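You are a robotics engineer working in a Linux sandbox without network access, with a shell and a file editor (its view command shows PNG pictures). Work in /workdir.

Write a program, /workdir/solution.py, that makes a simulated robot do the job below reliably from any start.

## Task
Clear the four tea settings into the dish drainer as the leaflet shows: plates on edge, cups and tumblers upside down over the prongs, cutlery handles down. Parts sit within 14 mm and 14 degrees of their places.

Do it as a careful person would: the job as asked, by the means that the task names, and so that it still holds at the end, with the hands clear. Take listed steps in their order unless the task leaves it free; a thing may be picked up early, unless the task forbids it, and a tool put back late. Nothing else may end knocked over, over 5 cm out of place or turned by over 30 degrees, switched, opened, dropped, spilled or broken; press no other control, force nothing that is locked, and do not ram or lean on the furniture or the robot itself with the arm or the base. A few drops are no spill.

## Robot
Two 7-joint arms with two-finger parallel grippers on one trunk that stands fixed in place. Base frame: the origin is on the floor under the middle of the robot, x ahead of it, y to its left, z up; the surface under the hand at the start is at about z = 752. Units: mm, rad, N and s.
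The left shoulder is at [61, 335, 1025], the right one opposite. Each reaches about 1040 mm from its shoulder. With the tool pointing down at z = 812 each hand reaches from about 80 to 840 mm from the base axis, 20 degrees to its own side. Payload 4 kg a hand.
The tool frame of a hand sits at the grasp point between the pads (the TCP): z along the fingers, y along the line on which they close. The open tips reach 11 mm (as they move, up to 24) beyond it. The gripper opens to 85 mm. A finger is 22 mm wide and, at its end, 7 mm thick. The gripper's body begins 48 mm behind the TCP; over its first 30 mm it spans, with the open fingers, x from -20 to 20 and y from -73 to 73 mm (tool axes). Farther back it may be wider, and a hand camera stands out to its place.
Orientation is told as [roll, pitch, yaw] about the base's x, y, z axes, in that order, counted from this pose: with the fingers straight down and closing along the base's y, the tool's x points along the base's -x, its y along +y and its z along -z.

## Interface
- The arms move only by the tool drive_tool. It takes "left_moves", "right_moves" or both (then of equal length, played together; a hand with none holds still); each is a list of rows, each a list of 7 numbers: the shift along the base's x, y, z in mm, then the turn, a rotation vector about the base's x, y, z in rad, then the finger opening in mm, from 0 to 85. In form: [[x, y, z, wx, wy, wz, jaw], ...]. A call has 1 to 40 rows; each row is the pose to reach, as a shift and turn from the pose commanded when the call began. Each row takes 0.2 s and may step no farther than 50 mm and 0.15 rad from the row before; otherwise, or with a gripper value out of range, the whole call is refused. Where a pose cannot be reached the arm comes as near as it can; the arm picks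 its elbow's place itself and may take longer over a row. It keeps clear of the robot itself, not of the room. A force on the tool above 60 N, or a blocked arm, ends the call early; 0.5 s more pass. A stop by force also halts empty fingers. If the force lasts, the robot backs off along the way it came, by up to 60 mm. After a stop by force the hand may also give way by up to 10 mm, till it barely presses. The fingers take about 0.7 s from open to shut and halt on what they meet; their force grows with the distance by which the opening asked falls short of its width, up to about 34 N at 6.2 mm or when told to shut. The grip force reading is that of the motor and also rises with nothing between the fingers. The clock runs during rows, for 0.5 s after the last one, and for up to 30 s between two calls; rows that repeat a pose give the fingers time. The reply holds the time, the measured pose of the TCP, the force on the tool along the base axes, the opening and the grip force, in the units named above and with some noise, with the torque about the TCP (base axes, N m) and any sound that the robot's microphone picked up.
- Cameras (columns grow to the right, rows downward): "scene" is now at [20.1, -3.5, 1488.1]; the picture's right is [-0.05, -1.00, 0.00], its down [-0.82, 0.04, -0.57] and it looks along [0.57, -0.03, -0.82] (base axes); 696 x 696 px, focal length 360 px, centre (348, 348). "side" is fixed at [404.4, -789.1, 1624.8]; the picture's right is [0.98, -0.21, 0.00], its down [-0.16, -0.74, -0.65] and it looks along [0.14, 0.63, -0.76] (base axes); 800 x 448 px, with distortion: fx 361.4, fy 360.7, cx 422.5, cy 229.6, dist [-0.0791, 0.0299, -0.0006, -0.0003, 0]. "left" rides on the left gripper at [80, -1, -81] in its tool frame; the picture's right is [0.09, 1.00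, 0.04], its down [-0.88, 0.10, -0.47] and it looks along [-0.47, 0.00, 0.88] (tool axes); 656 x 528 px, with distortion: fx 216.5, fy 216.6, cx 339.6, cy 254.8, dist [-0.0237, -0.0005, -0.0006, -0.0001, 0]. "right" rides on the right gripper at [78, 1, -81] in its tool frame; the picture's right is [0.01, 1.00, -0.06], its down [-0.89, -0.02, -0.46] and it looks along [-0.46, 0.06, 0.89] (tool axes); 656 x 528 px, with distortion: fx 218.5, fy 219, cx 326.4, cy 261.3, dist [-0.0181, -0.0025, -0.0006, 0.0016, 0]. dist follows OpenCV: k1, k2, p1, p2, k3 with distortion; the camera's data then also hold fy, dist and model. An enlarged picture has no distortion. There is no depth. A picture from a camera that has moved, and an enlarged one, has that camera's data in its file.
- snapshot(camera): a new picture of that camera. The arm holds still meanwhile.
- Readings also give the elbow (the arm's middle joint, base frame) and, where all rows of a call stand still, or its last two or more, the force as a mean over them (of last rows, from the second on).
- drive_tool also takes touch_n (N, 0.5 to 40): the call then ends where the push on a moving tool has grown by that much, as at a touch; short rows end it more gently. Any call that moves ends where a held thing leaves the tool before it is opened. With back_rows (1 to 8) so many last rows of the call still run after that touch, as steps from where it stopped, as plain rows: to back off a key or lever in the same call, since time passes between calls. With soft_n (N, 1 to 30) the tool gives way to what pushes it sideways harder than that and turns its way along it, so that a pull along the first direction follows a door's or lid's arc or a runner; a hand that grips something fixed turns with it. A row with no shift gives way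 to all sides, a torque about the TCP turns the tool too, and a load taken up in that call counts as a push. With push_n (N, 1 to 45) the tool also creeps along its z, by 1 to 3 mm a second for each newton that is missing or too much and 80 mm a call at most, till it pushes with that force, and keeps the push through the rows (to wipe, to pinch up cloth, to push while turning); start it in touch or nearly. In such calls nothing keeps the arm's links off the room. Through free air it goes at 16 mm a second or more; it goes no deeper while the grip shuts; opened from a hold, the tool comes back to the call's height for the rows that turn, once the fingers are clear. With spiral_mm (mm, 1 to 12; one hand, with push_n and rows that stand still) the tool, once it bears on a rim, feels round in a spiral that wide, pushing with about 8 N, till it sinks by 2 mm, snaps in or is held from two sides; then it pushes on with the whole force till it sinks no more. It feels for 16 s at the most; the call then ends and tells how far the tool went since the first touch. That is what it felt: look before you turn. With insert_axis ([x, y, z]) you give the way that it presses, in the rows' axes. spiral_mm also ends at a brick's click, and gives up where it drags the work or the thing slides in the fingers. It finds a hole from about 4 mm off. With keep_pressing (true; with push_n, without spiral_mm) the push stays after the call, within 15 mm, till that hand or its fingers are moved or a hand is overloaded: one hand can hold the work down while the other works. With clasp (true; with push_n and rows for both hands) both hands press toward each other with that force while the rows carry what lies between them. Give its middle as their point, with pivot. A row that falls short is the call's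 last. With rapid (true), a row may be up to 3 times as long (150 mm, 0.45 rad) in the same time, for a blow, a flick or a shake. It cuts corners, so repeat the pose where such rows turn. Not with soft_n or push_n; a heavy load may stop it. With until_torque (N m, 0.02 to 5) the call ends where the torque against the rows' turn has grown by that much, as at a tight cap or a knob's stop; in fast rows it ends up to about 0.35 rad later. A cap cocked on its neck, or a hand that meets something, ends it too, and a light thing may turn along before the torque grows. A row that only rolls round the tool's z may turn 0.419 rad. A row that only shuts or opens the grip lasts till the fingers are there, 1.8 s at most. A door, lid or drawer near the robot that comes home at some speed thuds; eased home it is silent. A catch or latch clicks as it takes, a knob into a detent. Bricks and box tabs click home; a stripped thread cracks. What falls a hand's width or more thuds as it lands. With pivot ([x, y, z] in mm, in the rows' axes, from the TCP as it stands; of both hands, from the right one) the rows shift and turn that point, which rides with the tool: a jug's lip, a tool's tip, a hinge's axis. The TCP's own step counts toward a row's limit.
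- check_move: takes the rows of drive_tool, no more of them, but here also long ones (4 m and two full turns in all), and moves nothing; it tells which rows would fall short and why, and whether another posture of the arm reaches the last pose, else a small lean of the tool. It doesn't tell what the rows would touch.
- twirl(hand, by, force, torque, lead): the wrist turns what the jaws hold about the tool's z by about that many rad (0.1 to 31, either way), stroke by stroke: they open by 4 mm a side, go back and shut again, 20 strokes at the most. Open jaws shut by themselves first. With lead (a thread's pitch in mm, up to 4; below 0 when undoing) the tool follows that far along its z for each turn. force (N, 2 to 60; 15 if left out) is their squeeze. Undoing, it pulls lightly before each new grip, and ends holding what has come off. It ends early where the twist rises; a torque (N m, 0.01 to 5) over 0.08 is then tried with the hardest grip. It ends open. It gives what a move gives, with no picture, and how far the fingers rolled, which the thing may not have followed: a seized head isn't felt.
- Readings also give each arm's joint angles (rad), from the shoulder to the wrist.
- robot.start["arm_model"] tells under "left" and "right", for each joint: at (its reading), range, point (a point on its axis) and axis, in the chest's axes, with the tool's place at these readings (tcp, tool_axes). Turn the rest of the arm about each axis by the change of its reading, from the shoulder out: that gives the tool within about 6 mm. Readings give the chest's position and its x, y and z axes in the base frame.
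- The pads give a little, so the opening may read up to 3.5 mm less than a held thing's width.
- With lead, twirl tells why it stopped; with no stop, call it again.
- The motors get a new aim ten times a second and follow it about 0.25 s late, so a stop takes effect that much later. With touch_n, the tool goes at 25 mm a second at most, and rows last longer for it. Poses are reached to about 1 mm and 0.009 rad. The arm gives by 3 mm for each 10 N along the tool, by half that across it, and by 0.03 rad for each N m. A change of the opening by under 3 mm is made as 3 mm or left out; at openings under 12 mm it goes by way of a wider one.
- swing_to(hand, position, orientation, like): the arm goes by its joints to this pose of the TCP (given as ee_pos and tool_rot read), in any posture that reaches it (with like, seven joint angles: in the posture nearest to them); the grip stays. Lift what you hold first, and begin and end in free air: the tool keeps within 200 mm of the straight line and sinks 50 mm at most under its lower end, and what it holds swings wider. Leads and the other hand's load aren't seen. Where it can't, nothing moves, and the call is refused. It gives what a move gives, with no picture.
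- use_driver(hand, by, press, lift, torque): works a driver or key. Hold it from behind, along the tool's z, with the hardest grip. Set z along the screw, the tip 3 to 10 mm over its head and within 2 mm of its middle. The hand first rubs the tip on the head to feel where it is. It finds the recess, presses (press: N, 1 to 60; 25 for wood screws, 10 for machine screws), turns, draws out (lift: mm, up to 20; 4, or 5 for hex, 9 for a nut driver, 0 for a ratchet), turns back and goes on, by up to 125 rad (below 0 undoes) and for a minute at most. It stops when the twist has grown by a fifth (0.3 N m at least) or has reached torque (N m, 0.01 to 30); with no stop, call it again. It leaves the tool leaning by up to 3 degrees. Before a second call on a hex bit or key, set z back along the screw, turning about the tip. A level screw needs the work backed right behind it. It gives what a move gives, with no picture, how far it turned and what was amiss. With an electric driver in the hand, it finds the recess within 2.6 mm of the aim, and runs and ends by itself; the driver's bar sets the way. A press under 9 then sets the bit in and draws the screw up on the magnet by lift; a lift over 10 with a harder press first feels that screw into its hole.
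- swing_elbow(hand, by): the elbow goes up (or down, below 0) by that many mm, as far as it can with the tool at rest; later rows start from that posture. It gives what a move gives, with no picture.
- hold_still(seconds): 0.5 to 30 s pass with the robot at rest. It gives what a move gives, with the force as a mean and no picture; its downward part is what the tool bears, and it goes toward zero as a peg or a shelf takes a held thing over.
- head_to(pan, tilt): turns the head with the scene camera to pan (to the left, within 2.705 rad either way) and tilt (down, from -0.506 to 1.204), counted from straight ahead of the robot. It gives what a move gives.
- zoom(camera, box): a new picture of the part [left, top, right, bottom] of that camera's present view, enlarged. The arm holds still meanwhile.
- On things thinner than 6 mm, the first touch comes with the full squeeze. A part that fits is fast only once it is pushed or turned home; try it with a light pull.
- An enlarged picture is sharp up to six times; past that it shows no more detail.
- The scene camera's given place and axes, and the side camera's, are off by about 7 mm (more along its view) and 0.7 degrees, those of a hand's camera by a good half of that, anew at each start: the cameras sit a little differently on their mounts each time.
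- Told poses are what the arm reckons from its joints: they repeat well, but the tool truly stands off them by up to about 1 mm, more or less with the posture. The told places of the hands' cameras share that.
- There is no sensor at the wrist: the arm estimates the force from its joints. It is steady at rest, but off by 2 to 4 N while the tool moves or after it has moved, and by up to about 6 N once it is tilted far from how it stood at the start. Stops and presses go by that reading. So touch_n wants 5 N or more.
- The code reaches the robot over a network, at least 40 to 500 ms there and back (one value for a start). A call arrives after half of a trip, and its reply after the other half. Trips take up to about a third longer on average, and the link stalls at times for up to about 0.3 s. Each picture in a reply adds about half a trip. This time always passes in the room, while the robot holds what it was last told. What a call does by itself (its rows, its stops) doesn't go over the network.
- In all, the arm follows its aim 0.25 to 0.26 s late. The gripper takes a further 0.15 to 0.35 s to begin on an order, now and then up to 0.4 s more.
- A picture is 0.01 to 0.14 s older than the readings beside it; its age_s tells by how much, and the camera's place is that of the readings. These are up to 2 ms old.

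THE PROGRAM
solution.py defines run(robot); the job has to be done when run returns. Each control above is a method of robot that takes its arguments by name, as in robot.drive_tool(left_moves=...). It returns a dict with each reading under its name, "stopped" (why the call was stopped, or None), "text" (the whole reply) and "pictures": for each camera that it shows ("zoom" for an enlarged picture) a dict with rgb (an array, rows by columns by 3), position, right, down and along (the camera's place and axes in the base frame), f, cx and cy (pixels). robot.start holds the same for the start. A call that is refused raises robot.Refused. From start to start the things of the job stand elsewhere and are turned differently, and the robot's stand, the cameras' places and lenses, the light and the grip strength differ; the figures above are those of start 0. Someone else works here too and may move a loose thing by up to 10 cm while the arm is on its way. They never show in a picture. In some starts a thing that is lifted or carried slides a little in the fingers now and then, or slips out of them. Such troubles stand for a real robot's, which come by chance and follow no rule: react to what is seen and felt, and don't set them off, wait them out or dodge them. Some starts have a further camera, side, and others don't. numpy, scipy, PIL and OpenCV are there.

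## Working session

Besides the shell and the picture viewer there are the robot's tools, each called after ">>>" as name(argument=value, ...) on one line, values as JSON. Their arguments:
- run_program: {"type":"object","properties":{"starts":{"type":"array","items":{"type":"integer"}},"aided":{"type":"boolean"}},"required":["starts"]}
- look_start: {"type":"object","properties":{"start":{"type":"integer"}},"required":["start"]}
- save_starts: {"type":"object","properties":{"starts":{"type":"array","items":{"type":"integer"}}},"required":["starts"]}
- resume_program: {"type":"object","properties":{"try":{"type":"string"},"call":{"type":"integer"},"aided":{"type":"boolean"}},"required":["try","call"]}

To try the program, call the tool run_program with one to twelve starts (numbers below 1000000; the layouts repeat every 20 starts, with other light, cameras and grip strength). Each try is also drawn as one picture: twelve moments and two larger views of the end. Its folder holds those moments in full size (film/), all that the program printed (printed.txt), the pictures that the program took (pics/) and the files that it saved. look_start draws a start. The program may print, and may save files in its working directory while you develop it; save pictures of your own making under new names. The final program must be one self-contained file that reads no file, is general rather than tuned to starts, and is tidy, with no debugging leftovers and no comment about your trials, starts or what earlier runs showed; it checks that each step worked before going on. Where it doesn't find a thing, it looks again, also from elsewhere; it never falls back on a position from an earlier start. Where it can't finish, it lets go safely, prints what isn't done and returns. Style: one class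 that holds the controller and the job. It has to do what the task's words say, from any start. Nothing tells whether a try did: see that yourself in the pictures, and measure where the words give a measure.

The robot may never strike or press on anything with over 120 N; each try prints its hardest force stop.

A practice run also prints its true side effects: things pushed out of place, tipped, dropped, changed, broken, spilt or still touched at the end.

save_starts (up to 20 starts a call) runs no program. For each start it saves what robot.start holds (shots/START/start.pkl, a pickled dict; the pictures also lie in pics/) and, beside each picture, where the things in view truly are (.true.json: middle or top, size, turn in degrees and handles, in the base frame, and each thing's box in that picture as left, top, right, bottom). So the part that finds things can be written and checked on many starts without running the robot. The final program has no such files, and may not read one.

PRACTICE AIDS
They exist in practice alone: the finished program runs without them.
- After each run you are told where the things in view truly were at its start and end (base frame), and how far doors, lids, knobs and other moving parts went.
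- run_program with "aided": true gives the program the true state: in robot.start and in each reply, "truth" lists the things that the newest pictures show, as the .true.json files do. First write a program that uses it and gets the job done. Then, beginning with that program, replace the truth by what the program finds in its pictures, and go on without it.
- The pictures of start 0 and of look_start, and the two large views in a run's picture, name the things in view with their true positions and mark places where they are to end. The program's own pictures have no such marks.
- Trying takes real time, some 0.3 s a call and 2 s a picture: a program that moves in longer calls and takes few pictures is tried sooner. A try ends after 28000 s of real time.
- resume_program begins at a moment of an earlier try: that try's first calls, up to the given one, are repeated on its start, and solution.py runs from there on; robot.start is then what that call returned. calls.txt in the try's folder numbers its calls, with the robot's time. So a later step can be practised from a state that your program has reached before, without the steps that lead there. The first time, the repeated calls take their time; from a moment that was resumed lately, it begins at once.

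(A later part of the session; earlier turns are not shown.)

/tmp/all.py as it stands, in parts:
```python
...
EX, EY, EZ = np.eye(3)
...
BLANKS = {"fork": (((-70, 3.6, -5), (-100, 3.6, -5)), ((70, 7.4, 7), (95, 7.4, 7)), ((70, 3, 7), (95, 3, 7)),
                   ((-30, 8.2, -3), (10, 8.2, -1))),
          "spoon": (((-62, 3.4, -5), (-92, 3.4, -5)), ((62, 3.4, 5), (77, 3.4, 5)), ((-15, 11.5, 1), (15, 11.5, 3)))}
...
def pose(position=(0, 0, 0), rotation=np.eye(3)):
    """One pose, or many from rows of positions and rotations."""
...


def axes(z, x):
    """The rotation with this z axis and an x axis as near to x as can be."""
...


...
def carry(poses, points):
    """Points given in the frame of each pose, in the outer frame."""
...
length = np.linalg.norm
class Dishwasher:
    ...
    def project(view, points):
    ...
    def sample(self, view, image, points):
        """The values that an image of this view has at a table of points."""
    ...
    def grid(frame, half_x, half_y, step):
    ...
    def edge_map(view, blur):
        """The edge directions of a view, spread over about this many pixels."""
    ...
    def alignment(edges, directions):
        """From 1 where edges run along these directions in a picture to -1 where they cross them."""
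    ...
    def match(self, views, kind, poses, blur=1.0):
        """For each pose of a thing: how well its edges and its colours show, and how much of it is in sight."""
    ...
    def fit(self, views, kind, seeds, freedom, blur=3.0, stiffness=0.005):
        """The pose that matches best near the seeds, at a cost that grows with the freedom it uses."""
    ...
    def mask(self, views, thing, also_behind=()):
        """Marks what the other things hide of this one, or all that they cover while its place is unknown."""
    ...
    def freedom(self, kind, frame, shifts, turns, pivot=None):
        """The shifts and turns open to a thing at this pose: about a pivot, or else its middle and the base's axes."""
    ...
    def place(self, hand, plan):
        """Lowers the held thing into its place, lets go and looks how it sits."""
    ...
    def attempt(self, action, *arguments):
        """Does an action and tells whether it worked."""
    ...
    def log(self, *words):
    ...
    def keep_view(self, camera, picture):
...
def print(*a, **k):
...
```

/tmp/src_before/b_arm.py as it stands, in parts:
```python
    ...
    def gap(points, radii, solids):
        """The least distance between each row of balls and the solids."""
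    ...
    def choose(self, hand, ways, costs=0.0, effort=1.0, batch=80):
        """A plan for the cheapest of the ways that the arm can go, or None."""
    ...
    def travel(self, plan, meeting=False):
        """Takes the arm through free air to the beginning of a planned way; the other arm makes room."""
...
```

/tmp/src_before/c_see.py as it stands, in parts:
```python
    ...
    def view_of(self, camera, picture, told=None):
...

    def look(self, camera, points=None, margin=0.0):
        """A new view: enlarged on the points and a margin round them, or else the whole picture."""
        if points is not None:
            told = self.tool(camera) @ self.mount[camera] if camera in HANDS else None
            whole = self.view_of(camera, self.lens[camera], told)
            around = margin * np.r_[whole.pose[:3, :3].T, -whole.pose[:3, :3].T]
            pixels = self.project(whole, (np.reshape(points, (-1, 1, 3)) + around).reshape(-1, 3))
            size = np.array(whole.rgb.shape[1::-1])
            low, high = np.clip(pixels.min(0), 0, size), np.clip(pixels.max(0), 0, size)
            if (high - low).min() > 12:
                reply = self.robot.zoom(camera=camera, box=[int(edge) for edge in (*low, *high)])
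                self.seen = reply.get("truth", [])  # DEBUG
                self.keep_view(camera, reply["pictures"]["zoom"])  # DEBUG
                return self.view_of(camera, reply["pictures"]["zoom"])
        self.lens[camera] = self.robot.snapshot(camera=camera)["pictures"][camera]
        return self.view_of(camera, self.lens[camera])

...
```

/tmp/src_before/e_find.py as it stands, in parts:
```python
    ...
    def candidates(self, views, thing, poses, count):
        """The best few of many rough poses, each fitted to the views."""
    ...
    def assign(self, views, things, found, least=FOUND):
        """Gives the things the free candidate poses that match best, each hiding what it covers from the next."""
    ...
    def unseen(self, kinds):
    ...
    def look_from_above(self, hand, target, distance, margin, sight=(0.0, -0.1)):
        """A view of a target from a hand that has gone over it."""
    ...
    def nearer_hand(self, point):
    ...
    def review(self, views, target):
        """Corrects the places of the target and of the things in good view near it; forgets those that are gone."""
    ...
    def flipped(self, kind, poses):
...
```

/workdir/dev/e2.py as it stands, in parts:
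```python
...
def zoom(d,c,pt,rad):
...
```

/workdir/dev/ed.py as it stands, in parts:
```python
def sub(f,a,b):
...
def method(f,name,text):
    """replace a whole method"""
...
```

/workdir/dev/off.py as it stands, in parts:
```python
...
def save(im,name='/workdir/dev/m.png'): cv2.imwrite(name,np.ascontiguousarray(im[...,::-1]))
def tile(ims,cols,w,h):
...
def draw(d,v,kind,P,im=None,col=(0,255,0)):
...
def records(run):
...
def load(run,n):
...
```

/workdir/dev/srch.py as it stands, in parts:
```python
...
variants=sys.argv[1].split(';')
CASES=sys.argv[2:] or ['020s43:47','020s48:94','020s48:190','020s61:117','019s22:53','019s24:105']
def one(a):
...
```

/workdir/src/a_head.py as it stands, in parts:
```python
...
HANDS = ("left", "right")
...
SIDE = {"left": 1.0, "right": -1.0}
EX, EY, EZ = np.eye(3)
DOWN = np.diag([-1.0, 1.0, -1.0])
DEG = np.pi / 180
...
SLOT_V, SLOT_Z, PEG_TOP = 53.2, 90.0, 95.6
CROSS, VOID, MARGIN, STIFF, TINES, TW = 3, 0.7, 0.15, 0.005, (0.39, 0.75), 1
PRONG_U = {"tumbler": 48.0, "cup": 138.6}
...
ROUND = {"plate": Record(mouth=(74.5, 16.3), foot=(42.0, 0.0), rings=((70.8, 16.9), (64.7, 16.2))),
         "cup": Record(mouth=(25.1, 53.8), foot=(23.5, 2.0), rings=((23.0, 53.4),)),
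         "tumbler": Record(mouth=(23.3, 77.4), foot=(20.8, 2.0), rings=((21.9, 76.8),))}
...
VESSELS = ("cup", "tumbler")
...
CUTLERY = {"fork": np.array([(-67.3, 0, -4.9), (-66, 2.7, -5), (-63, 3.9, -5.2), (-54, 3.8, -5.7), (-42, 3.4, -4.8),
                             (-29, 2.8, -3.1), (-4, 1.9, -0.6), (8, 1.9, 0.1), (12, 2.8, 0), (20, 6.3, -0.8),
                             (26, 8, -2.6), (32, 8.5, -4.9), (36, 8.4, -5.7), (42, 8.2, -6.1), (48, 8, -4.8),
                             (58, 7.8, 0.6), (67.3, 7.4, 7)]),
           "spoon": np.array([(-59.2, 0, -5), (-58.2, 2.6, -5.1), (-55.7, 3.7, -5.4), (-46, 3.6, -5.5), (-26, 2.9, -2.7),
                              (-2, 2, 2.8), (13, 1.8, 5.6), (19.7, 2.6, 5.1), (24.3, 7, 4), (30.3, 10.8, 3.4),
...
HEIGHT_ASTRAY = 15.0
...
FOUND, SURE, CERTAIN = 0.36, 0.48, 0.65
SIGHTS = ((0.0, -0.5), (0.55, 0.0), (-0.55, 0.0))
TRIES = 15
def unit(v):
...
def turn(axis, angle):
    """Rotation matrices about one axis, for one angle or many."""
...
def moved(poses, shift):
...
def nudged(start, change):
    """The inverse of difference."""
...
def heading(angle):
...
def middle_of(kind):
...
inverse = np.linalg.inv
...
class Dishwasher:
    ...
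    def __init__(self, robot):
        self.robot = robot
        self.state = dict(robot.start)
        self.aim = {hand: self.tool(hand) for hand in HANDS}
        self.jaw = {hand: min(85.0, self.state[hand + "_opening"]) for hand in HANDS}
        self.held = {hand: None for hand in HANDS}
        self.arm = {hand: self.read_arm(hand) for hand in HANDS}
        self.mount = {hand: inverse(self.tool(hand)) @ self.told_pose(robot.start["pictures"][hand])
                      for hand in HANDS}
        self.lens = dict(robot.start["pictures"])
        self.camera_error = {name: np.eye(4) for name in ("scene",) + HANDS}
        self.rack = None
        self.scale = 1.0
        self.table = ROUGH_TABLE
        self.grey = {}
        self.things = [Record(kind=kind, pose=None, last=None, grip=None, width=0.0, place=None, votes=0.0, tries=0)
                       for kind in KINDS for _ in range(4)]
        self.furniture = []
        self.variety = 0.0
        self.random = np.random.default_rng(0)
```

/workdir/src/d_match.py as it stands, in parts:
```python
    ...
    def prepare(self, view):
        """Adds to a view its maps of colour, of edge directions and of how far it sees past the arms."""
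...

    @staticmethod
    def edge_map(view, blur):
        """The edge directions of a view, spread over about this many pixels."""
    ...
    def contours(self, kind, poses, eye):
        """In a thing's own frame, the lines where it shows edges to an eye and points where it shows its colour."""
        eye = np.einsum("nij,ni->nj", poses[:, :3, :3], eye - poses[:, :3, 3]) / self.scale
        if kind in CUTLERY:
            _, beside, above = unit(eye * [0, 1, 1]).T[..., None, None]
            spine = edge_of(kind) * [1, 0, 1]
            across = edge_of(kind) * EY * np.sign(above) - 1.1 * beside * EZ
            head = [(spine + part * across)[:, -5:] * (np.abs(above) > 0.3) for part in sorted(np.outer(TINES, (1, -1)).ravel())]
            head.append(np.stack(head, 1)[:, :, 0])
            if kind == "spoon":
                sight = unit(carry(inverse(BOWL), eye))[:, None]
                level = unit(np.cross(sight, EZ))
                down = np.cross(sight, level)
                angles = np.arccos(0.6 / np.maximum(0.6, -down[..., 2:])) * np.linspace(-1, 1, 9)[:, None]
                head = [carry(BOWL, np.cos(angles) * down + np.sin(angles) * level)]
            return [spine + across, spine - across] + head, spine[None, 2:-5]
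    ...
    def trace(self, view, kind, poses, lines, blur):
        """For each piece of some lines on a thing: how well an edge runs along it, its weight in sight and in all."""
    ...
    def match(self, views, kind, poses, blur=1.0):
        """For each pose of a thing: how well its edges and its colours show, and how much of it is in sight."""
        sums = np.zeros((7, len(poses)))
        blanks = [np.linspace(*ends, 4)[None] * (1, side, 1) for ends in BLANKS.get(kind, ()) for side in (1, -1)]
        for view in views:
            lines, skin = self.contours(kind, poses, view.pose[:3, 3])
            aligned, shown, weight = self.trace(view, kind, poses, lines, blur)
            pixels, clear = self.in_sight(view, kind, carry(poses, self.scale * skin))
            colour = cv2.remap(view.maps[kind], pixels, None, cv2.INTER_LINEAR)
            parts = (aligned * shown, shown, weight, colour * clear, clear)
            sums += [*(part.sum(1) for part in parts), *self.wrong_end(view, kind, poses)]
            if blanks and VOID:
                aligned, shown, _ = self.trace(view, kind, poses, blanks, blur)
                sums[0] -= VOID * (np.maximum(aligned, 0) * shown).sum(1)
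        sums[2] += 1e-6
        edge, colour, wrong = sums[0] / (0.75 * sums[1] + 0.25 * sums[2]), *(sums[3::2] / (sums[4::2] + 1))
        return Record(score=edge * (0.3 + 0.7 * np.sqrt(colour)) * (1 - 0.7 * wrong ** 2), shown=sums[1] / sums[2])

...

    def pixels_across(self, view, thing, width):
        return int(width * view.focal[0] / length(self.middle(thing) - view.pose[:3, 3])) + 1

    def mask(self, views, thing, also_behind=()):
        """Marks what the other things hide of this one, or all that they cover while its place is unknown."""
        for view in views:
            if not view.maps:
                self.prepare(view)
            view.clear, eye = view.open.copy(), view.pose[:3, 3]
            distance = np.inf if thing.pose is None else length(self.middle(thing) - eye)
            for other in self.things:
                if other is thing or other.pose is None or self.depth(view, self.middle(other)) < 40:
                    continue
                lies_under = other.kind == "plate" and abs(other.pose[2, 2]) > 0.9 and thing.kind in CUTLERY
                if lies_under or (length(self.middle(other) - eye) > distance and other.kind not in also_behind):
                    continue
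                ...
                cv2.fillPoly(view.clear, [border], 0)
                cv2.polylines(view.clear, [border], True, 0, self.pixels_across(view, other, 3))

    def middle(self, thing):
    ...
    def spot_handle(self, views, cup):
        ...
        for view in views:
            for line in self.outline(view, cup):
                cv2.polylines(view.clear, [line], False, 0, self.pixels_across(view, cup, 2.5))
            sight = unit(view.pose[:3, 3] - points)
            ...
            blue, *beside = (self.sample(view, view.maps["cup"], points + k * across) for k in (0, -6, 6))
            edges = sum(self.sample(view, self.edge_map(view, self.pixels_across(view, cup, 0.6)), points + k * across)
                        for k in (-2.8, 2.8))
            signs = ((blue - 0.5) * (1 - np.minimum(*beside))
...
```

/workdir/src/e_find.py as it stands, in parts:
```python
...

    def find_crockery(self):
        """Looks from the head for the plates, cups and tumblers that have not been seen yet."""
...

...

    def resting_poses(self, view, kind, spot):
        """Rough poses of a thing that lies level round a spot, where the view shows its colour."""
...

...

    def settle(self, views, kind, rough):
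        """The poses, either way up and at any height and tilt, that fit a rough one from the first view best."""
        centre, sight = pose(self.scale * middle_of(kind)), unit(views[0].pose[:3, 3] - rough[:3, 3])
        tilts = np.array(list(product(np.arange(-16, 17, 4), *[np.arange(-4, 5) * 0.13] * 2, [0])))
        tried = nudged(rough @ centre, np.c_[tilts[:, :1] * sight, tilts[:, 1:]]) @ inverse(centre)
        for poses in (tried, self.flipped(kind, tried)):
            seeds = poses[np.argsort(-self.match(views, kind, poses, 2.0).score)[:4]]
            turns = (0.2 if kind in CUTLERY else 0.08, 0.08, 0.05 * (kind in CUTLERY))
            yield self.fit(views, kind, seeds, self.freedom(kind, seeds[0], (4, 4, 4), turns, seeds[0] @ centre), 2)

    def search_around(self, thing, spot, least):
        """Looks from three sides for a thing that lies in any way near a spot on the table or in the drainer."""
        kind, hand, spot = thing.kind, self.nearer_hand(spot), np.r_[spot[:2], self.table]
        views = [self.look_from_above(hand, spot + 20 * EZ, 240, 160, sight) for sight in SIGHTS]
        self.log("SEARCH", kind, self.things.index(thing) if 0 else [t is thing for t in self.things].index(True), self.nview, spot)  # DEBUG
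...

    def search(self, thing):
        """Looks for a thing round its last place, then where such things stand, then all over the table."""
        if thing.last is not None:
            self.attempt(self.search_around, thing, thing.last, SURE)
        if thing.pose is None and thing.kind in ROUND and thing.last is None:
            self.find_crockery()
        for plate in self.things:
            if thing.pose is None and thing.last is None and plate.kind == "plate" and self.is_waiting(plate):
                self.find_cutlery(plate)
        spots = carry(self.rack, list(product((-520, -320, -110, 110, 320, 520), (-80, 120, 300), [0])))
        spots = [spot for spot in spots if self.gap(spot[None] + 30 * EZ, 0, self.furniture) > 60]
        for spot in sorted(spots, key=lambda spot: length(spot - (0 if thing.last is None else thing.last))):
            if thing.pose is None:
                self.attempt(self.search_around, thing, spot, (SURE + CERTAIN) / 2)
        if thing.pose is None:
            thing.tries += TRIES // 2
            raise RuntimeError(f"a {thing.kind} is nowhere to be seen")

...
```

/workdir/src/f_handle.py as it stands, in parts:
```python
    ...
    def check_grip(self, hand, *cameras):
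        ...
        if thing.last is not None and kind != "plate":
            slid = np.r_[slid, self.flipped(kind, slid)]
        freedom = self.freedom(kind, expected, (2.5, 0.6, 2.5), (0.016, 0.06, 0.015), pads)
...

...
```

View /workdir/dev/m.png

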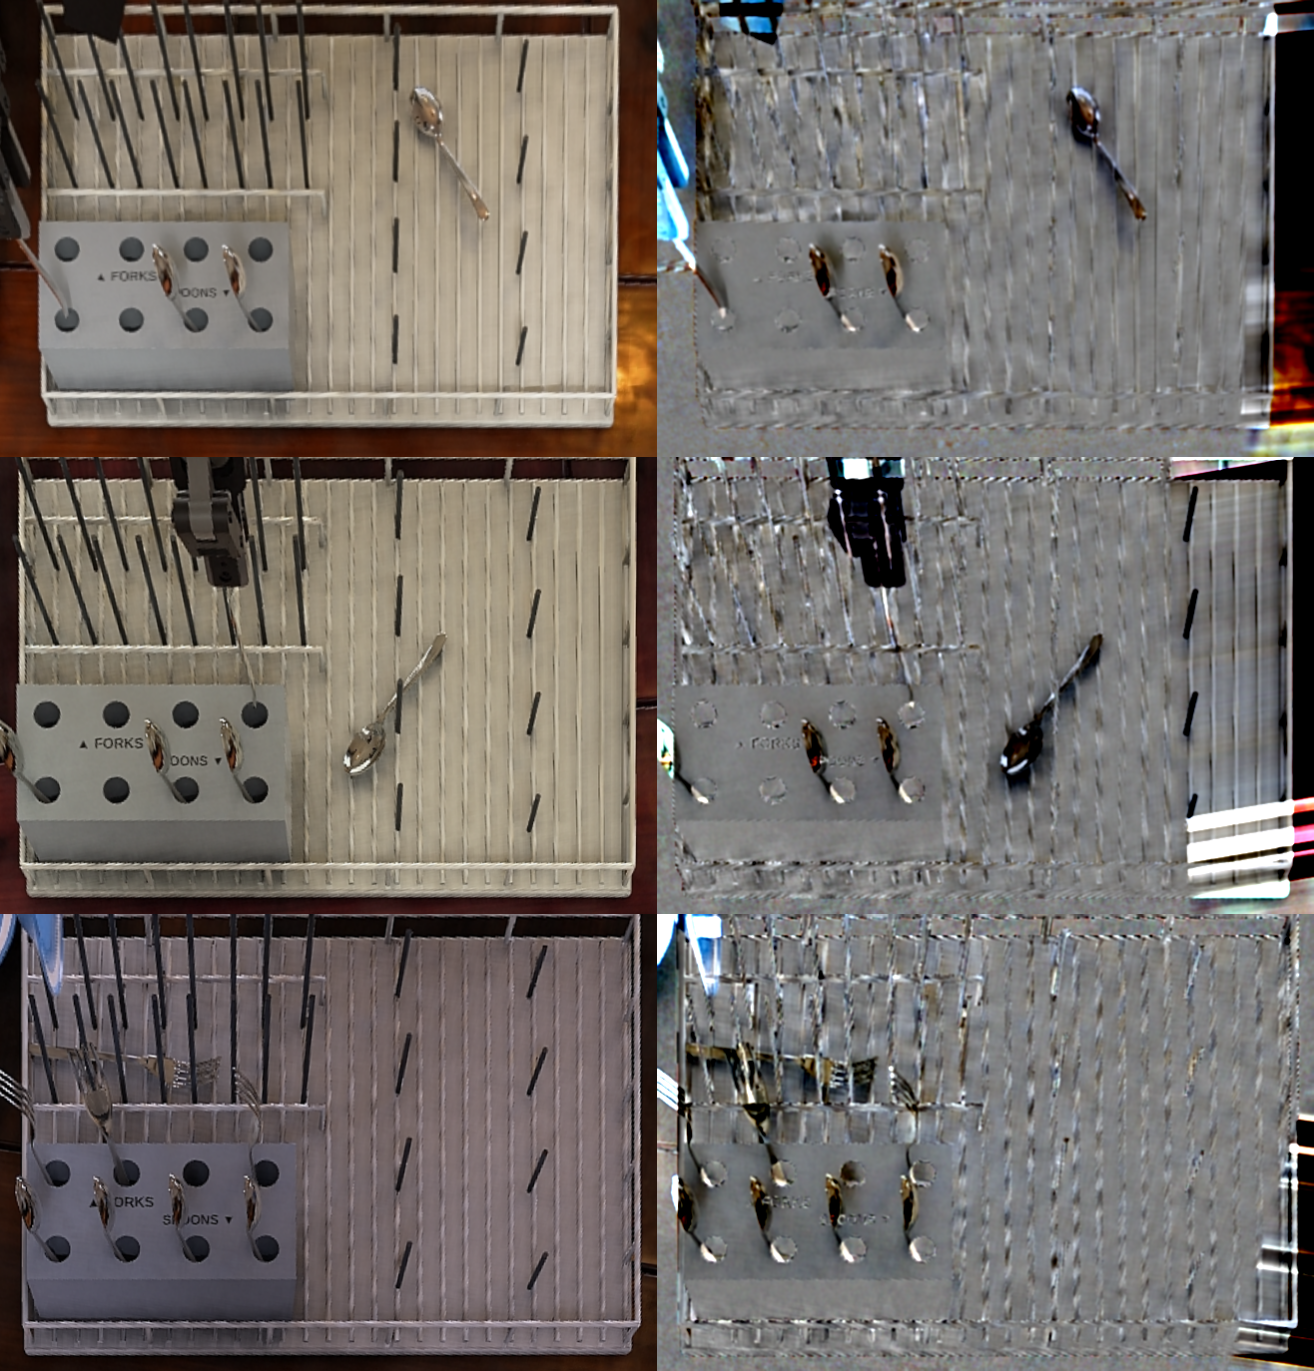

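```bash
cd /workdir/dev; export OMP_NUM_THREADS=1 OPENBLAS_NUM_THREADS=1; cat > t20.py <<'E'
from off import *
import all as A
C={'020s43:47':((300,194),(142,96)),'019s22:53':((435,136),(320,283))}; ims=[]
for c in C:
    run,n=c.split(':'); run=run.replace('s','_start'); n=int(n); ns=[n-1,n] if run<'020' else [n-2,n-1,n]; out=[c]
    d,_=load(run,n); V=[load(run,k)[1] for k in ns]; v=V[0]
    t=min((t for t in d.things if t.pose is None and t.last is not None),key=lambda t:length(t.last-V[0].pose[:3,3])); k=t.kind; d.mask(V,t)
    E=[]
    for p in C[c]:
        p=np.array(p)*v.rgb.shape[1::-1]/[600,482]; r=v.pose[:3,:3]@np.r_[(p-v.centre)/v.focal,1]; E.append(v.pose[:3,3]+r*(d.table+15-v.pose[2,3])/r[2])
    P=pose((E[0]+E[1])/2,axes(EZ,E[1]-E[0]))
    for v in V:
        A.VOID=0; Q=d.fit([v],k,[P]*4,d.freedom(k,P,(4,4,0),(0,0,.07))); s0=[d.match([v],k,Q[None],b).score[0] for b in (.5,1,2)]; A.VOID=1; den=v.focal[0]/length(Q[:3,3]-v.pose[:3,3])
        print(c,np.array(s0),d.match([v],k,Q[None],1).score,Q[:3,3],den)
        if len(ims)<8:
            g=d.grid(Q,75,22,.22); e=d.edge_map(v,den); dirn=np.diff(d.project(v,carry(Q,[(-1,0,0),(1,0,0)])),axis=0)[0]
            ims+=[d.sample(v,draw(d,v,k,Q),g),np.dstack([128+127*d.sample(v,d.alignment(e,dirn).astype(np.float32),g)]*3)]
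save(tile(ims,2,682,200))
E
time python3 -W ignore t20.py
```

```text
020s43:47 [0.35 0.39 0.48] [0.31] [631.38 -93.91 768.16] 1.231777640834775
020s43:47 [0.38 0.47 0.66] [0.42] [635.91 -86.73 768.16] 1.4525269983269122
020s43:47 [0.42 0.51 0.67] [0.44] [ 634.22 -107.    768.16] 1.4746434572464084
019s22:53 [0.36 0.42 0.57] [0.34] [ 519.23 -100.3   760.78] 1.267359978996606
019s22:53 [0.43 0.49 0.6 ] [0.43] [ 519.31 -102.57  760.78] 1.4962535555930705
real	0m1.791s
user	0m1.622s
sys	0m0.122s
```

View /workdir/dev/m.png

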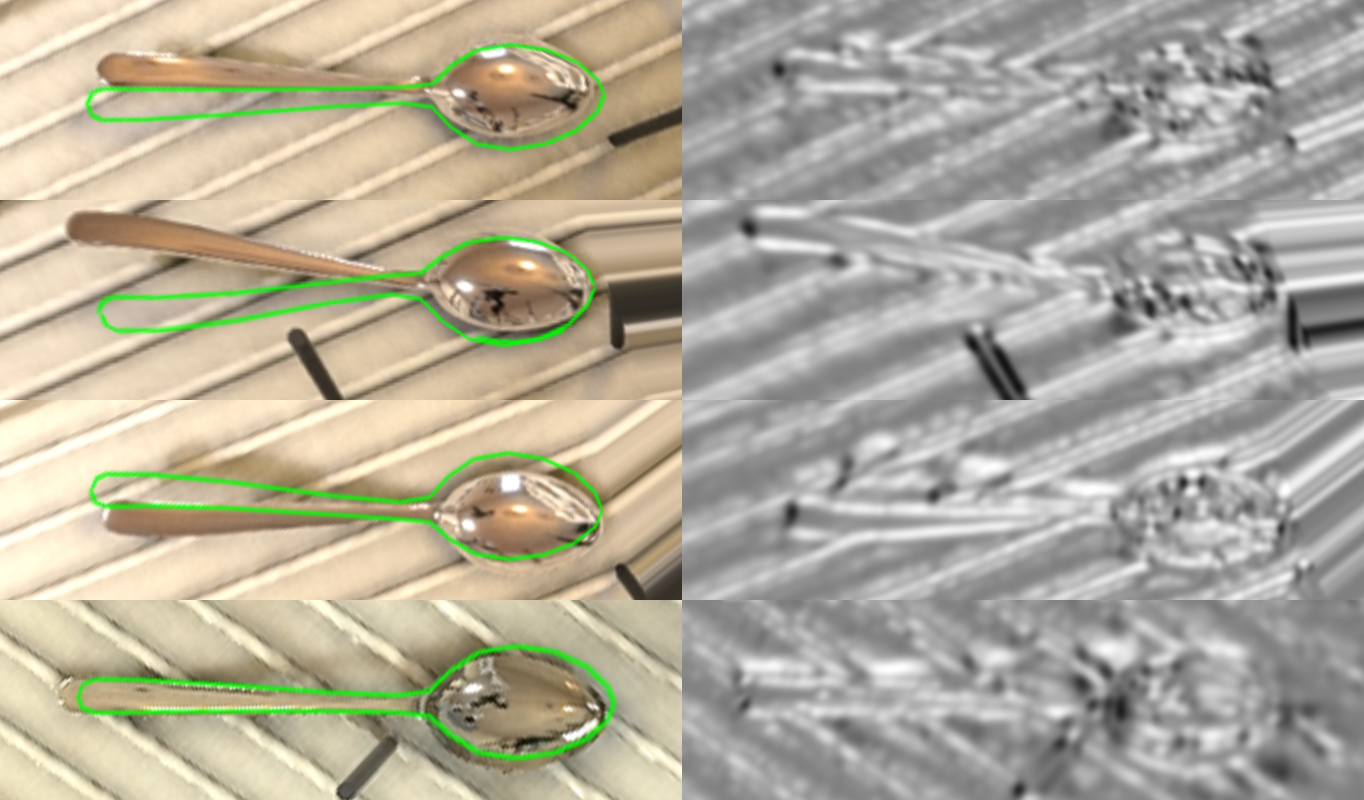

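```bash
cd /workdir/dev
python3 -W ignore - <<'E'
from off import *
R,F=records('020_start43')
for n in (1,10,11,24,27):
    p=R[n-1]['picture']; print({k:(np.round(v,3).tolist() if k in('right','along','f','cx','cy','position') else '') for k,v in p.items()},cv2.imread(F[n-1]).shape)
E
grep -n zoom ../runs/020_start43/calls.txt | head -12 | cut -c1-150; cat mock.py | head -90
```

```text
{'position': [21.6, 0.1, 1489.7], 'right': [0.0, -1.0, 0.0], 'down': '', 'along': [0.584, 0.0, -0.812], 'f': 856.9, 'cx': 504.0, 'cy': 284.0, 'age_s': ''} (696, 696, 3)
{'position': [21.7, 0.1, 1489.7], 'right': [0.0, -1.0, 0.0], 'down': '', 'along': [0.584, 0.0, -0.812], 'f': 853.7, 'cx': 794.3, 'cy': 340.0, 'age_s': ''} (696, 696, 3)
{'position': [21.6, 0.1, 1489.7], 'right': [0.0, -1.0, 0.0], 'down': '', 'along': [0.584, 0.0, -0.812], 'f': 866.9, 'cx': -159.2, 'cy': 276.5, 'age_s': ''} (696, 696, 3)
{'position': [21.6, 0.1, 1489.7], 'right': [0.0, -1.0, 0.0], 'down': '', 'along': [0.584, 0.0, -0.812], 'f': 2795.8, 'cx': 1444.2, 'cy': 1004.8, 'age_s': ''} (696, 696, 3)
{'position': [21.6, 0.1, 1489.7], 'right': [0.0, -1.0, 0.0], 'down': '', 'along': [0.584, 0.0, -0.812], 'f': 939.8, 'cx': 339.2, 'cy': 356.8, 'age_s': ''} (696, 696, 3)
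5:5 5.3 s zoom
8:8 9.2 s zoom
11:11 13.9 s zoom
14:14 18.2 s zoom
17:17 26.6 s zoom
21:21 36.0 s zoom
24:24 40.7 s zoom
27:27 44.9 s zoom
30:30 49.5 s zoom
35:35 59.7 s zoom
36:36 61.7 s zoom
39:39 69.3 s zoom
from off import *
import traceback
class Refused(Exception): pass
class Robot:
    Refused=Refused
    def __init__(s,k): s.start=pickle.load(open(f'/workdir/shots/{k}/start.pkl','rb')); s.st={k:v for k,v in s.start.items() if k!='pictures'}; s.calls=0; s.sw=0; s.mingap=99
    def out(s,h,q,t):
        T=s.d.forward(h,q[None])[2][0]; s.st[h+'_joint angles']=q; s.st[h+'_ee_pos']=T[:3,3]; s.st[h+'_tool_rot']=Rotation.from_matrix(T[:3,:3]@DOWN).as_euler('xyz')
        s.st['clock']+=t+.3; s.st['stopped']=None; s.st['text']=''; s.calls+=1; return dict(s.st)
    def drive_tool(s,left_moves=None,right_moves=None,**o):
        h='left' if left_moves else 'right'; d=s.d; q=d.joints(h); last=np.zeros(6)
        for r in left_moves or right_moves:
            r=np.array(r); assert length(r[:3]-last[:3])<50 and length(r[3:6]-last[3:])<.3 or length(r[3:6])>2; last=r[:6]
            q=d.solve(h,q[None],nudged(d.aim[h],r[:6])[None],4)[0][0]
        s.st[h+'_opening']=max(r[6],d.mock_width(h) if r[6]==0 else 0)
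        return s.out(h,q,.5+.2*len(left_moves or right_moves))
    def swing_to(s,hand,position,orientation,like):
        t=.95+2.87*np.abs(np.array(like)-s.d.joints(hand)).max(); s.sw+=t; return s.out(hand,np.array(like),t)
    def hold_still(s,seconds): s.st['clock']+=seconds; return dict(s.st)
class M(Dishwasher):
    def log(s,*w):
        s.lines.append(' '.join(str(x) for x in ('%.0f'%s.state['clock'],)+w))
    def mock_width(s,h):
        if s.held[h]: return s.held[h].width
        t=min(s.things,key=lambda t:min(length((t.pose@g.tool)[:3,3]-s.aim[h][:3,3]) for g in s.G[t.kind][::2]))
        return min(s.G[t.kind],key=lambda g:length((t.pose@g.tool)[:3,3]-s.aim[h][:3,3])).width
    def calibrate(s): s.G={k:s.grips(k) for k in KINDS}
    def find_leaflet(s): s.furniture=[s.box(pose(s.rack[:3,3]+(255,-90,0),turn(EY,30*DEG)),(-8,-222,0),(200,222,310))]
    def survey(s,*a): pass
    def take_bearings(s):
        for h in HANDS: s.park(h)
        s.calibrate(); s.find_leaflet()
    def check_place(s,*a): pass
    def check_grip(s,*a): return True
    def check_seat(s,*a): return True
    def check_drainer(s,*a): return False
    def inspect(s,*a): return True
    def trouble(s,e):
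        s.tr=getattr(s,'tr',[])+[str(e)]
        if len(s.tr)>6: raise Exception(str(e))
    def forget(s,t):
        z=np.sign(t.pose[2,2])*EZ; c=s.middle(t); c[2]=s.table+(s.scale*middle_of(t.kind)[2] if t.kind in ROUND else 6.5)
        t.pose=pose(c,axes(z,t.pose[:3,0]))@pose(-s.scale*middle_of(t.kind)); t.last=c
def one(n):
    L=pickle.load(open('/workdir/dev/layouts.pkl','rb'))[n%10]; r=Robot((n+n//10)%10); d=M(r); r.d=d; d.lines=[]; rng=np.random.default_rng(n)
    np.set_printoptions(precision=1)
    sh=np.zeros(3) if n<10 else np.r_[rng.uniform(470,665),rng.uniform(-100,100),0]-L['rack'][:3,3]*[1,1,0]
    d.rack=moved(L['rack'],sh); d.scale=L['scale']; d.table=d.rack[2,3]
    P=[p for k,p in L['things']]
    if n>=10: P[12:]=[p@pose(rotation=turn(EZ,0)) for p in rng.permutation(P[12:])]
    d.things=[t for t,p in zip(d.things,P) if p is not None]
    for t,p in zip(d.things,[p for p in P if p is not None]): t.pose=moved(p,sh)
    for t in d.things:
        while n>=10 and t.kind=='cup':
            t.pose=t.pose@pose(rotation=turn(EZ,rng.uniform(0,7)))
            if d.gap(carry(t.pose,[(40,0,30)]),5,d.solids(t))>4: break
    t0=time.time(); err=''
    try: d.clear_table()
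    except Exception: err=traceback.format_exc()[-400:]
    open(f'/tmp/mock{n}.txt','w').write('\n'.join(d.lines))
    return f"{n} {d.rack[:2,3].round()} placed {sum(t.place is not None for t in d.things)}/{len(d.things)} clock {d.state['clock']:.0f} swing {r.sw:.0f} calls {r.calls} cpu {time.time()-t0:.0f} {getattr(d,'tr','')} {err if len(sys.argv)>3 else err.strip().split(chr(10))[-1]}"
if __name__=='__main__':
    from multiprocessing import Pool
    for o in Pool(2).imap(one,range(int(sys.argv[1]),int(sys.argv[2]))): print(o,flush=True)
```

```bash
cd /workdir/dev; export OMP_NUM_THREADS=1 OPENBLAS_NUM_THREADS=1; cat > /tmp/e.py <<'E'
from ed import *
sub('a_head.py','CROSS, VOID, MARGIN, STIFF, TINES, TW = 3, 0.7, 0.15, 0.005, (0.39, 0.75), 1','CROSS, VOID, MARGIN, STIFF = 3, 1.0, 0.15, 0.005')
sub('a_head.py','''        self.furniture = []
''','''        self.furniture = []
        self.first_survey = None
        self.aside = {}
''')
sub('d_match.py','for part in sorted(np.outer(TINES, (1, -1)).ravel())]','for part in (-0.75, -0.39, 0.39, 0.75)]')
sub('d_match.py','''            if blanks and VOID:
                aligned, shown, _ = self.trace(view, kind, poses, blanks, blur)
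                sums[0] -= VOID * (np.maximum(aligned, 0) * shown).sum(1)
''','''            if "unchanged" in view.maps:
                sums[5:] += (cv2.remap(view.maps["unchanged"], pixels, None, cv2.INTER_LINEAR) * clear).sum(1), clear.sum(1)
            if blanks:
                aligned, shown, _ = self.trace(view, kind, poses, blanks, blur)
                sums[0] -= VOID * (np.maximum(aligned, 0) * shown).sum(1) * (np.abs(poses[:, 2, 0]) < 0.8)
''')
sub('d_match.py','''        return int(width * view.focal[0] / length(self.middle(thing) - view.pose[:3, 3])) + 1''','''        return int(width * view.focal[0] / length(point - view.pose[:3, 3])) + 1''')
sub('d_match.py','''    def pixels_across(self, view, thing, width):''','''    @staticmethod
    def pixels_across(view, point, width):''')
sub('d_match.py','self.pixels_across(view, other, 3)','self.pixels_across(view, self.middle(other), 3)')
sub('d_match.py','self.pixels_across(view, cup, 2.5)','self.pixels_across(view, self.middle(cup), 2.5)')
sub('d_match.py','''            edges = sum(self.sample(view, self.edge_map(view, self.pixels_across(view, cup, 0.6)), points + k * across)
                        for k in (-2.8, 2.8))''','''            edge_map = self.edge_map(view, self.pixels_across(view, self.middle(cup), 0.6))
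            edges = sum(self.sample(view, edge_map, points + k * across) for k in (-2.8, 2.8))''')
sub('c_see.py','''                reply = self.robot.zoom(camera=camera, box=[int(edge) for edge in (*low, *high)])
                self.seen = reply.get("truth", [])  # DEBUG
                self.keep_view(camera, reply["pictures"]["zoom"])  # DEBUG
                return self.view_of(camera, reply["pictures"]["zoom"])
''','''                return self.zoom(camera, (*low, *high))
''')
sub('c_see.py','''    def look(self, camera,''','''    def zoom(self, camera, box):
        reply = self.robot.zoom(camera=camera, box=[int(edge) for edge in box])
        self.seen = reply.get("truth", [])  # DEBUG
        self.keep_view(camera, reply["pictures"]["zoom"])  # DEBUG
        return self.view_of(camera, reply["pictures"]["zoom"])

    def look(self, camera,''')
sub('c_see.py','''    @staticmethod
    def grid(''','''    def survey(self):
        """One sharp view of the whole table from the head, pieced together, with the arms always aside alike."""
        for hand in HANDS:
            self.travel(self.aside.setdefault(hand, self.plan_parking(hand, (370, 480))), meeting=True)
        view = self.view_of("scene", self.lens["scene"])
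        height, width = view.rgb.shape[:2]
        side, top = width // 4, height // 2 - width // 4
        view.focal, view.centre = 4 * view.focal, 4 * (view.centre - (0, top))
        view.rgb, view.distortion = np.zeros((8 * side, 16 * side, 3), np.float32), ()
        for x, y in product(range(0, 4 * side, side), (top, top + side)):
            self.paste(self.zoom("scene", (x, y, x + side, y + side)), view)
        self.prepare(view)
        return view

    @staticmethod
    def paste(part, whole):
        gain = whole.focal / part.focal
        cv2.warpAffine(part.rgb, np.c_[np.diag(gain), whole.centre - gain * part.centre], whole.rgb.shape[1::-1],
                       whole.rgb, borderMode=cv2.BORDER_TRANSPARENT)

    @staticmethod
    def grid(''')
method('b_arm.py','park','''
    def plan_parking(self, hand, place):
        position = (place[0], SIDE[hand] * place[1], self.table + 270)
        return self.choose(hand, pose(position, turn(EZ, np.arange(0, 360, 20) * DEG) @ DOWN)[:, None])

    def park(self, hand, place=(400, 360)):
        """Takes the hand up and out to its own side."""
        self.travel(self.plan_parking(hand, place), meeting=True)
''')
method('e_find.py','find_crockery','''
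    def find_crockery(self, survey):
        """Finds the plates, cups and tumblers that stand on either side of the drainer."""
        found = {kind: [] for kind in ROUND}
        for side in (-1, 1):
            places = self.grid(self.rack @ pose((side * 440, 0, 0)), 230, 310, 5)
            for thing in {thing.kind: thing for thing in self.unseen(ROUND)}.values():
                found[thing.kind] += self.candidates([survey], thing, pose(places), 7)
            self.assign([survey], self.unseen(ROUND), found)
''')
sub('e_find.py','''        self.find_crockery()
        rough =''','''        self.first_survey = self.survey()
        self.find_crockery(self.first_survey)
        self.mask([self.first_survey], Record(kind="drainer", pose=None))
        rough =''')
method('e_find.py','resting_poses','''
    def mark_changes(self, survey, kind):
        """Takes out of a survey's maps the bare table and the empty drainer, as the first survey shows them."""
        now, before = (np.log(cv2.GaussianBlur(view.rgb, (0, 0), 1.5) + 25) for view in (survey, self.first_survey))
        change = now - before - np.median((now - before)[::8, ::8], (0, 1))
        change = np.clip(np.abs(change).max(2) / 0.06 - 1, 0, 1)
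        change = cv2.dilate(np.maximum(change, self.first_survey.clear < 5e3), np.ones((7, 7)))
        survey.maps.update({kind: survey.maps[kind] * change, "edges": survey.maps["edges"] * change[..., None],
                            "unchanged": 1 - change})

    def resting_poses(self, view, kind, places):
        """Rough poses of a thing that lies level at one of these places, where the view shows its colour."""
        if kind in CUTLERY:
            rests = pose(HEIGHT_ASTRAY * EZ, turn(EZ, np.arange(2, 360, 5) * DEG))
            probes, slack = np.outer((-50, -30, -10, 10, 30), EX), 4
        else:
            radius, height = self.scale * np.array(ROUND[kind].mouth)
            lying = pose((-height / 2, 0, radius - 1), turn(EY, 90 * DEG))
            rests = np.r_[[np.eye(4)], pose(rotation=turn(EZ, np.arange(0, 180, 10) * DEG)) @ lying]
            rests = rests if kind in VESSELS else pose(np.outer((0, 33, 66, 100), EZ))
            probes, slack = middle_of(kind) + 0.7 * radius * heading(np.arange(4) * 90 * DEG), 24
        size = self.pixels_across(view, places.mean((0, 1)), slack)
        colour = cv2.dilate(view.maps[kind] * (view.clear > 5e3), np.ones((size, size)))
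        poses = [moved(rest, places[np.mean([self.sample(view, colour, places + probe)
                                             for probe in carry(rest, probes)], 0) > 0.7]) for rest in rests]
        return np.concatenate(poses + [self.places(kind)[:, 0]])
''')
method('e_find.py','flipped','''
    def rolled(self, kind, poses, angle):
        centre = pose(self.scale * middle_of(kind))
        return poses @ centre @ pose(rotation=turn(EX, angle)) @ inverse(centre)
''')
sub('f_handle.py','self.flipped(kind, slid)','self.rolled(kind, slid, np.pi)')
method('e_find.py','settle','''
    def settle(self, views, kind, rough):
        """The poses, any way up and at any height and tilt, that fit a rough one from the first view best."""
        centre, sight = pose(self.scale * middle_of(kind)), unit(views[0].pose[:3, 3] - rough[:3, 3])
        tilts = np.arange(-4, 5) * 0.13
        turns = ([0], tilts, tilts / 2) if kind in CUTLERY else (tilts, tilts, [0])
        tried = rough @ centre @ nudged(np.eye(4), np.array(list(product([0], [0], [0], *turns)))) @ inverse(centre)
        tried = moved(tried[:, None], np.outer(np.arange(-20, 90, 4), sight)).reshape(-1, 4, 4)
        spread = (0.08, 0.08, 0.05 * (kind in CUTLERY))
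        for roll in range(0, 360, 90 if kind in CUTLERY else 180):
            poses = self.rolled(kind, tried, roll * DEG)
            seeds = poses[np.argsort(-self.match(views, kind, poses, 1.6).score)[:5]]
            yield self.fit(views, kind, seeds, self.freedom(kind, seeds[0], (4, 4, 4), spread, seeds[0] @ centre), 2)
''')
method('e_find.py','search_around','''
    def search_in(self, views, thing, places):
        """Looks closely, from three sides, at what resembles a thing most in the first view round these places."""
        kind, finds = thing.kind, []
        self.mask(views, thing)
        found = np.array(self.candidates(views[:1], thing, self.resting_poses(views[0], kind, places), 8))
        promise = self.match(views, kind, found, 1.5).score if len(found) else np.zeros(1)
        self.log("SEARCH", kind, self.nview, promise * 100)  # DEBUG
        while promise.max() > 0.3 and len(finds) < 3 and all(score < SURE for score, _, _ in finds):
            rough = found[np.argmax(promise)]
            near = length(found[:, :3, 3] - rough[:3, 3], axis=1) < 40
            target = carry(rough, self.scale * middle_of(kind))
            close = [self.look_from_above(self.nearer_hand(target), target, 210, 100, sight) for sight in SIGHTS]
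            self.review(close, thing)
            self.mask(views + close, thing)
            poses = [fine for k in np.argsort(-promise * near)[:min(2, near.sum())]
                     for fine in self.settle(views + close, kind, found[k])]
            finds.append((self.match(views + close, kind, np.array(poses), 1.2).score.max(), views + close, poses))
            self.log("  examined", self.nview, target, 100 * self.match(views + close, kind, np.array(poses), 1.2).score)  # DEBUG
            promise[near] = 0
        for _, seen_in, poses in sorted(finds, key=lambda find: -find[0]):
            self.assign(seen_in, [thing], {kind: poses}, FOUND if kind in CUTLERY else SURE)

    def search_around(self, survey, thing, spot):
        view = self.look_from_above(self.nearer_hand(spot), spot + 20 * EZ, 240, 160)
        self.search_in([view, survey], thing, self.grid(pose(spot), 120, 120, 4))
''')
method('e_find.py','search','''
    def search(self, thing):
        """Looks for a thing from the head, then from a hand over its last place and all over the table."""
        survey, table = self.survey(), self.rack @ pose((0, 80, 0))
        spots = [spot for spot in self.grid(table, 525, 200, 200).reshape(-1, 3)
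                 if self.gap(spot[None] + 30 * EZ, 0, self.furniture) > 60]
        if thing.last is not None:
            self.mark_changes(survey, thing.kind)
            spots = sorted(spots + [np.r_[thing.last[:2], self.table]], key=lambda spot: length(spot - thing.last))
        self.attempt(self.search_in, [survey], thing, self.grid(table, 640, 290, 4))
        for spot in spots:
            if thing.pose is None:
                self.attempt(self.search_around, survey, thing, spot)
        if thing.pose is None:
            thing.tries += TRIES // 2
            raise RuntimeError(f"a {thing.kind} is nowhere to be seen")
''')
E
PYTHONPATH=. python3 /tmp/e.py; cd ..; sh build.sh; sh dev/g.sh 020s43 'slipped' 6 3; grep -n -B3 -A6 'hold_still' runs/020_start43/calls.txt | head -40
```

```text
 216 gripped 5.9 want 6.0 [0.5, -1.6, 0.2]
 219 meet cost 3.3 [289 26 169] [-0.6 0.8 -0.6 1.3 0.1 1.2 -1.5] [0.2 1.1 -0.5 1.2 -1.2 0.7 -1.1]
 230 v44 FIT spoon 0.43 [603 -342 902] y88 t19 | err [-1.2 -0.8 -1.3] y89 t20 [-1.8 0.3 -0.8] d [0.4 2.3 -1.2 -0.7 0.5 -1.7] 0 0.56 0.36 0.34
 237 taken 23.1 want 22.8 [0.2, 0.0, 0.6] [-0.9, 0.3, -0.8]
 240 place left 0 cost 1.7 z [0 0 -1] [-0.1 0.6 -0.8 1.4 0.4 1.3 1 ]
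 245 short: left stopped in row 18 (left hand): the held thing left the tool; the commanded pose is now the measured one [-46.4 226.2 -7.4 0.5 -0.6 -1.3] [0.1 0.8 -0.5 1.2 -0.4 1.1 0 ] 
 247 TROUBLE a spoon slipped out of the left hand
 247 ===== spoon 1
 264 SEARCH spoon 3 47 [551.4 -87.9 753.2]
 264 v47 found spoon 0.57 [596 -207 773] y2 t39
--
1142 v200 refit tumbler 0.92 [520 476 789] y0 t0 | err [1 -0.4 0 ] y-132 t0 d [-1.4 2.3 0 0 0 0 ]
1142 pick left mouth cost 0.2 z [0 0 -1] jaw 65 [-0.4 0.5 -0.2 1.6 0.1 1 0.5]
1145 v201 refit tumbler 0.90 [521 474 789] y0 t0 | err [1.7 -1.7 0 ] y-132 t0 d [0.7 -1.4 0 0 0 0 ]
1150 gripped 45.5 want 44.5 [0.2, 0.5, -0.2]
1152 meet cost 5.2 [-302 34 265] [-0.9 1.5 -1.2 1 -0.4 1.5 -0.8] [0.1 1.3 -0.9 1.2 -1.4 0.7 -2 ]
1162 short: left stopped (left hand): the held thing left the tool; the commanded pose is now the measured one [0.1 -0.2 -0.5 0 0 0 ] [-0.9 1.1 -0.8 1.1 -0.3 1.4 -0.4] 
1164 TROUBLE a tumbler slipped out of the left hand
1164 ===== tumbler 1
1178 SEARCH tumbler 19 204 [620.5 361 753.2]
1195 SEARCH tumbler 19 207 [546.3 319.4 753.2]
147-147 238.9 s drive_tool
148-148 240.3 s drive_tool
149-149 244.7 s drive_tool
150:150 247.3 s hold_still
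151-151 250.6 s drive_tool
152-152 254.2 s drive_tool
153-153 255.7 s drive_tool
154-154 255.8 s zoom
155-155 257.9 s drive_tool
156-156 259.4 s drive_tool
--
680-680 1151.1 s drive_tool
681-681 1152.3 s drive_tool
682-682 1161.7 s swing_to
683:683 1164.4 s hold_still
684-684 1168.0 s drive_tool
685-685 1169.4 s drive_tool
686-686 1169.6 s zoom
687-687 1171.3 s drive_tool
688-688 1172.8 s drive_tool
689-689 1173.0 s zoom
```

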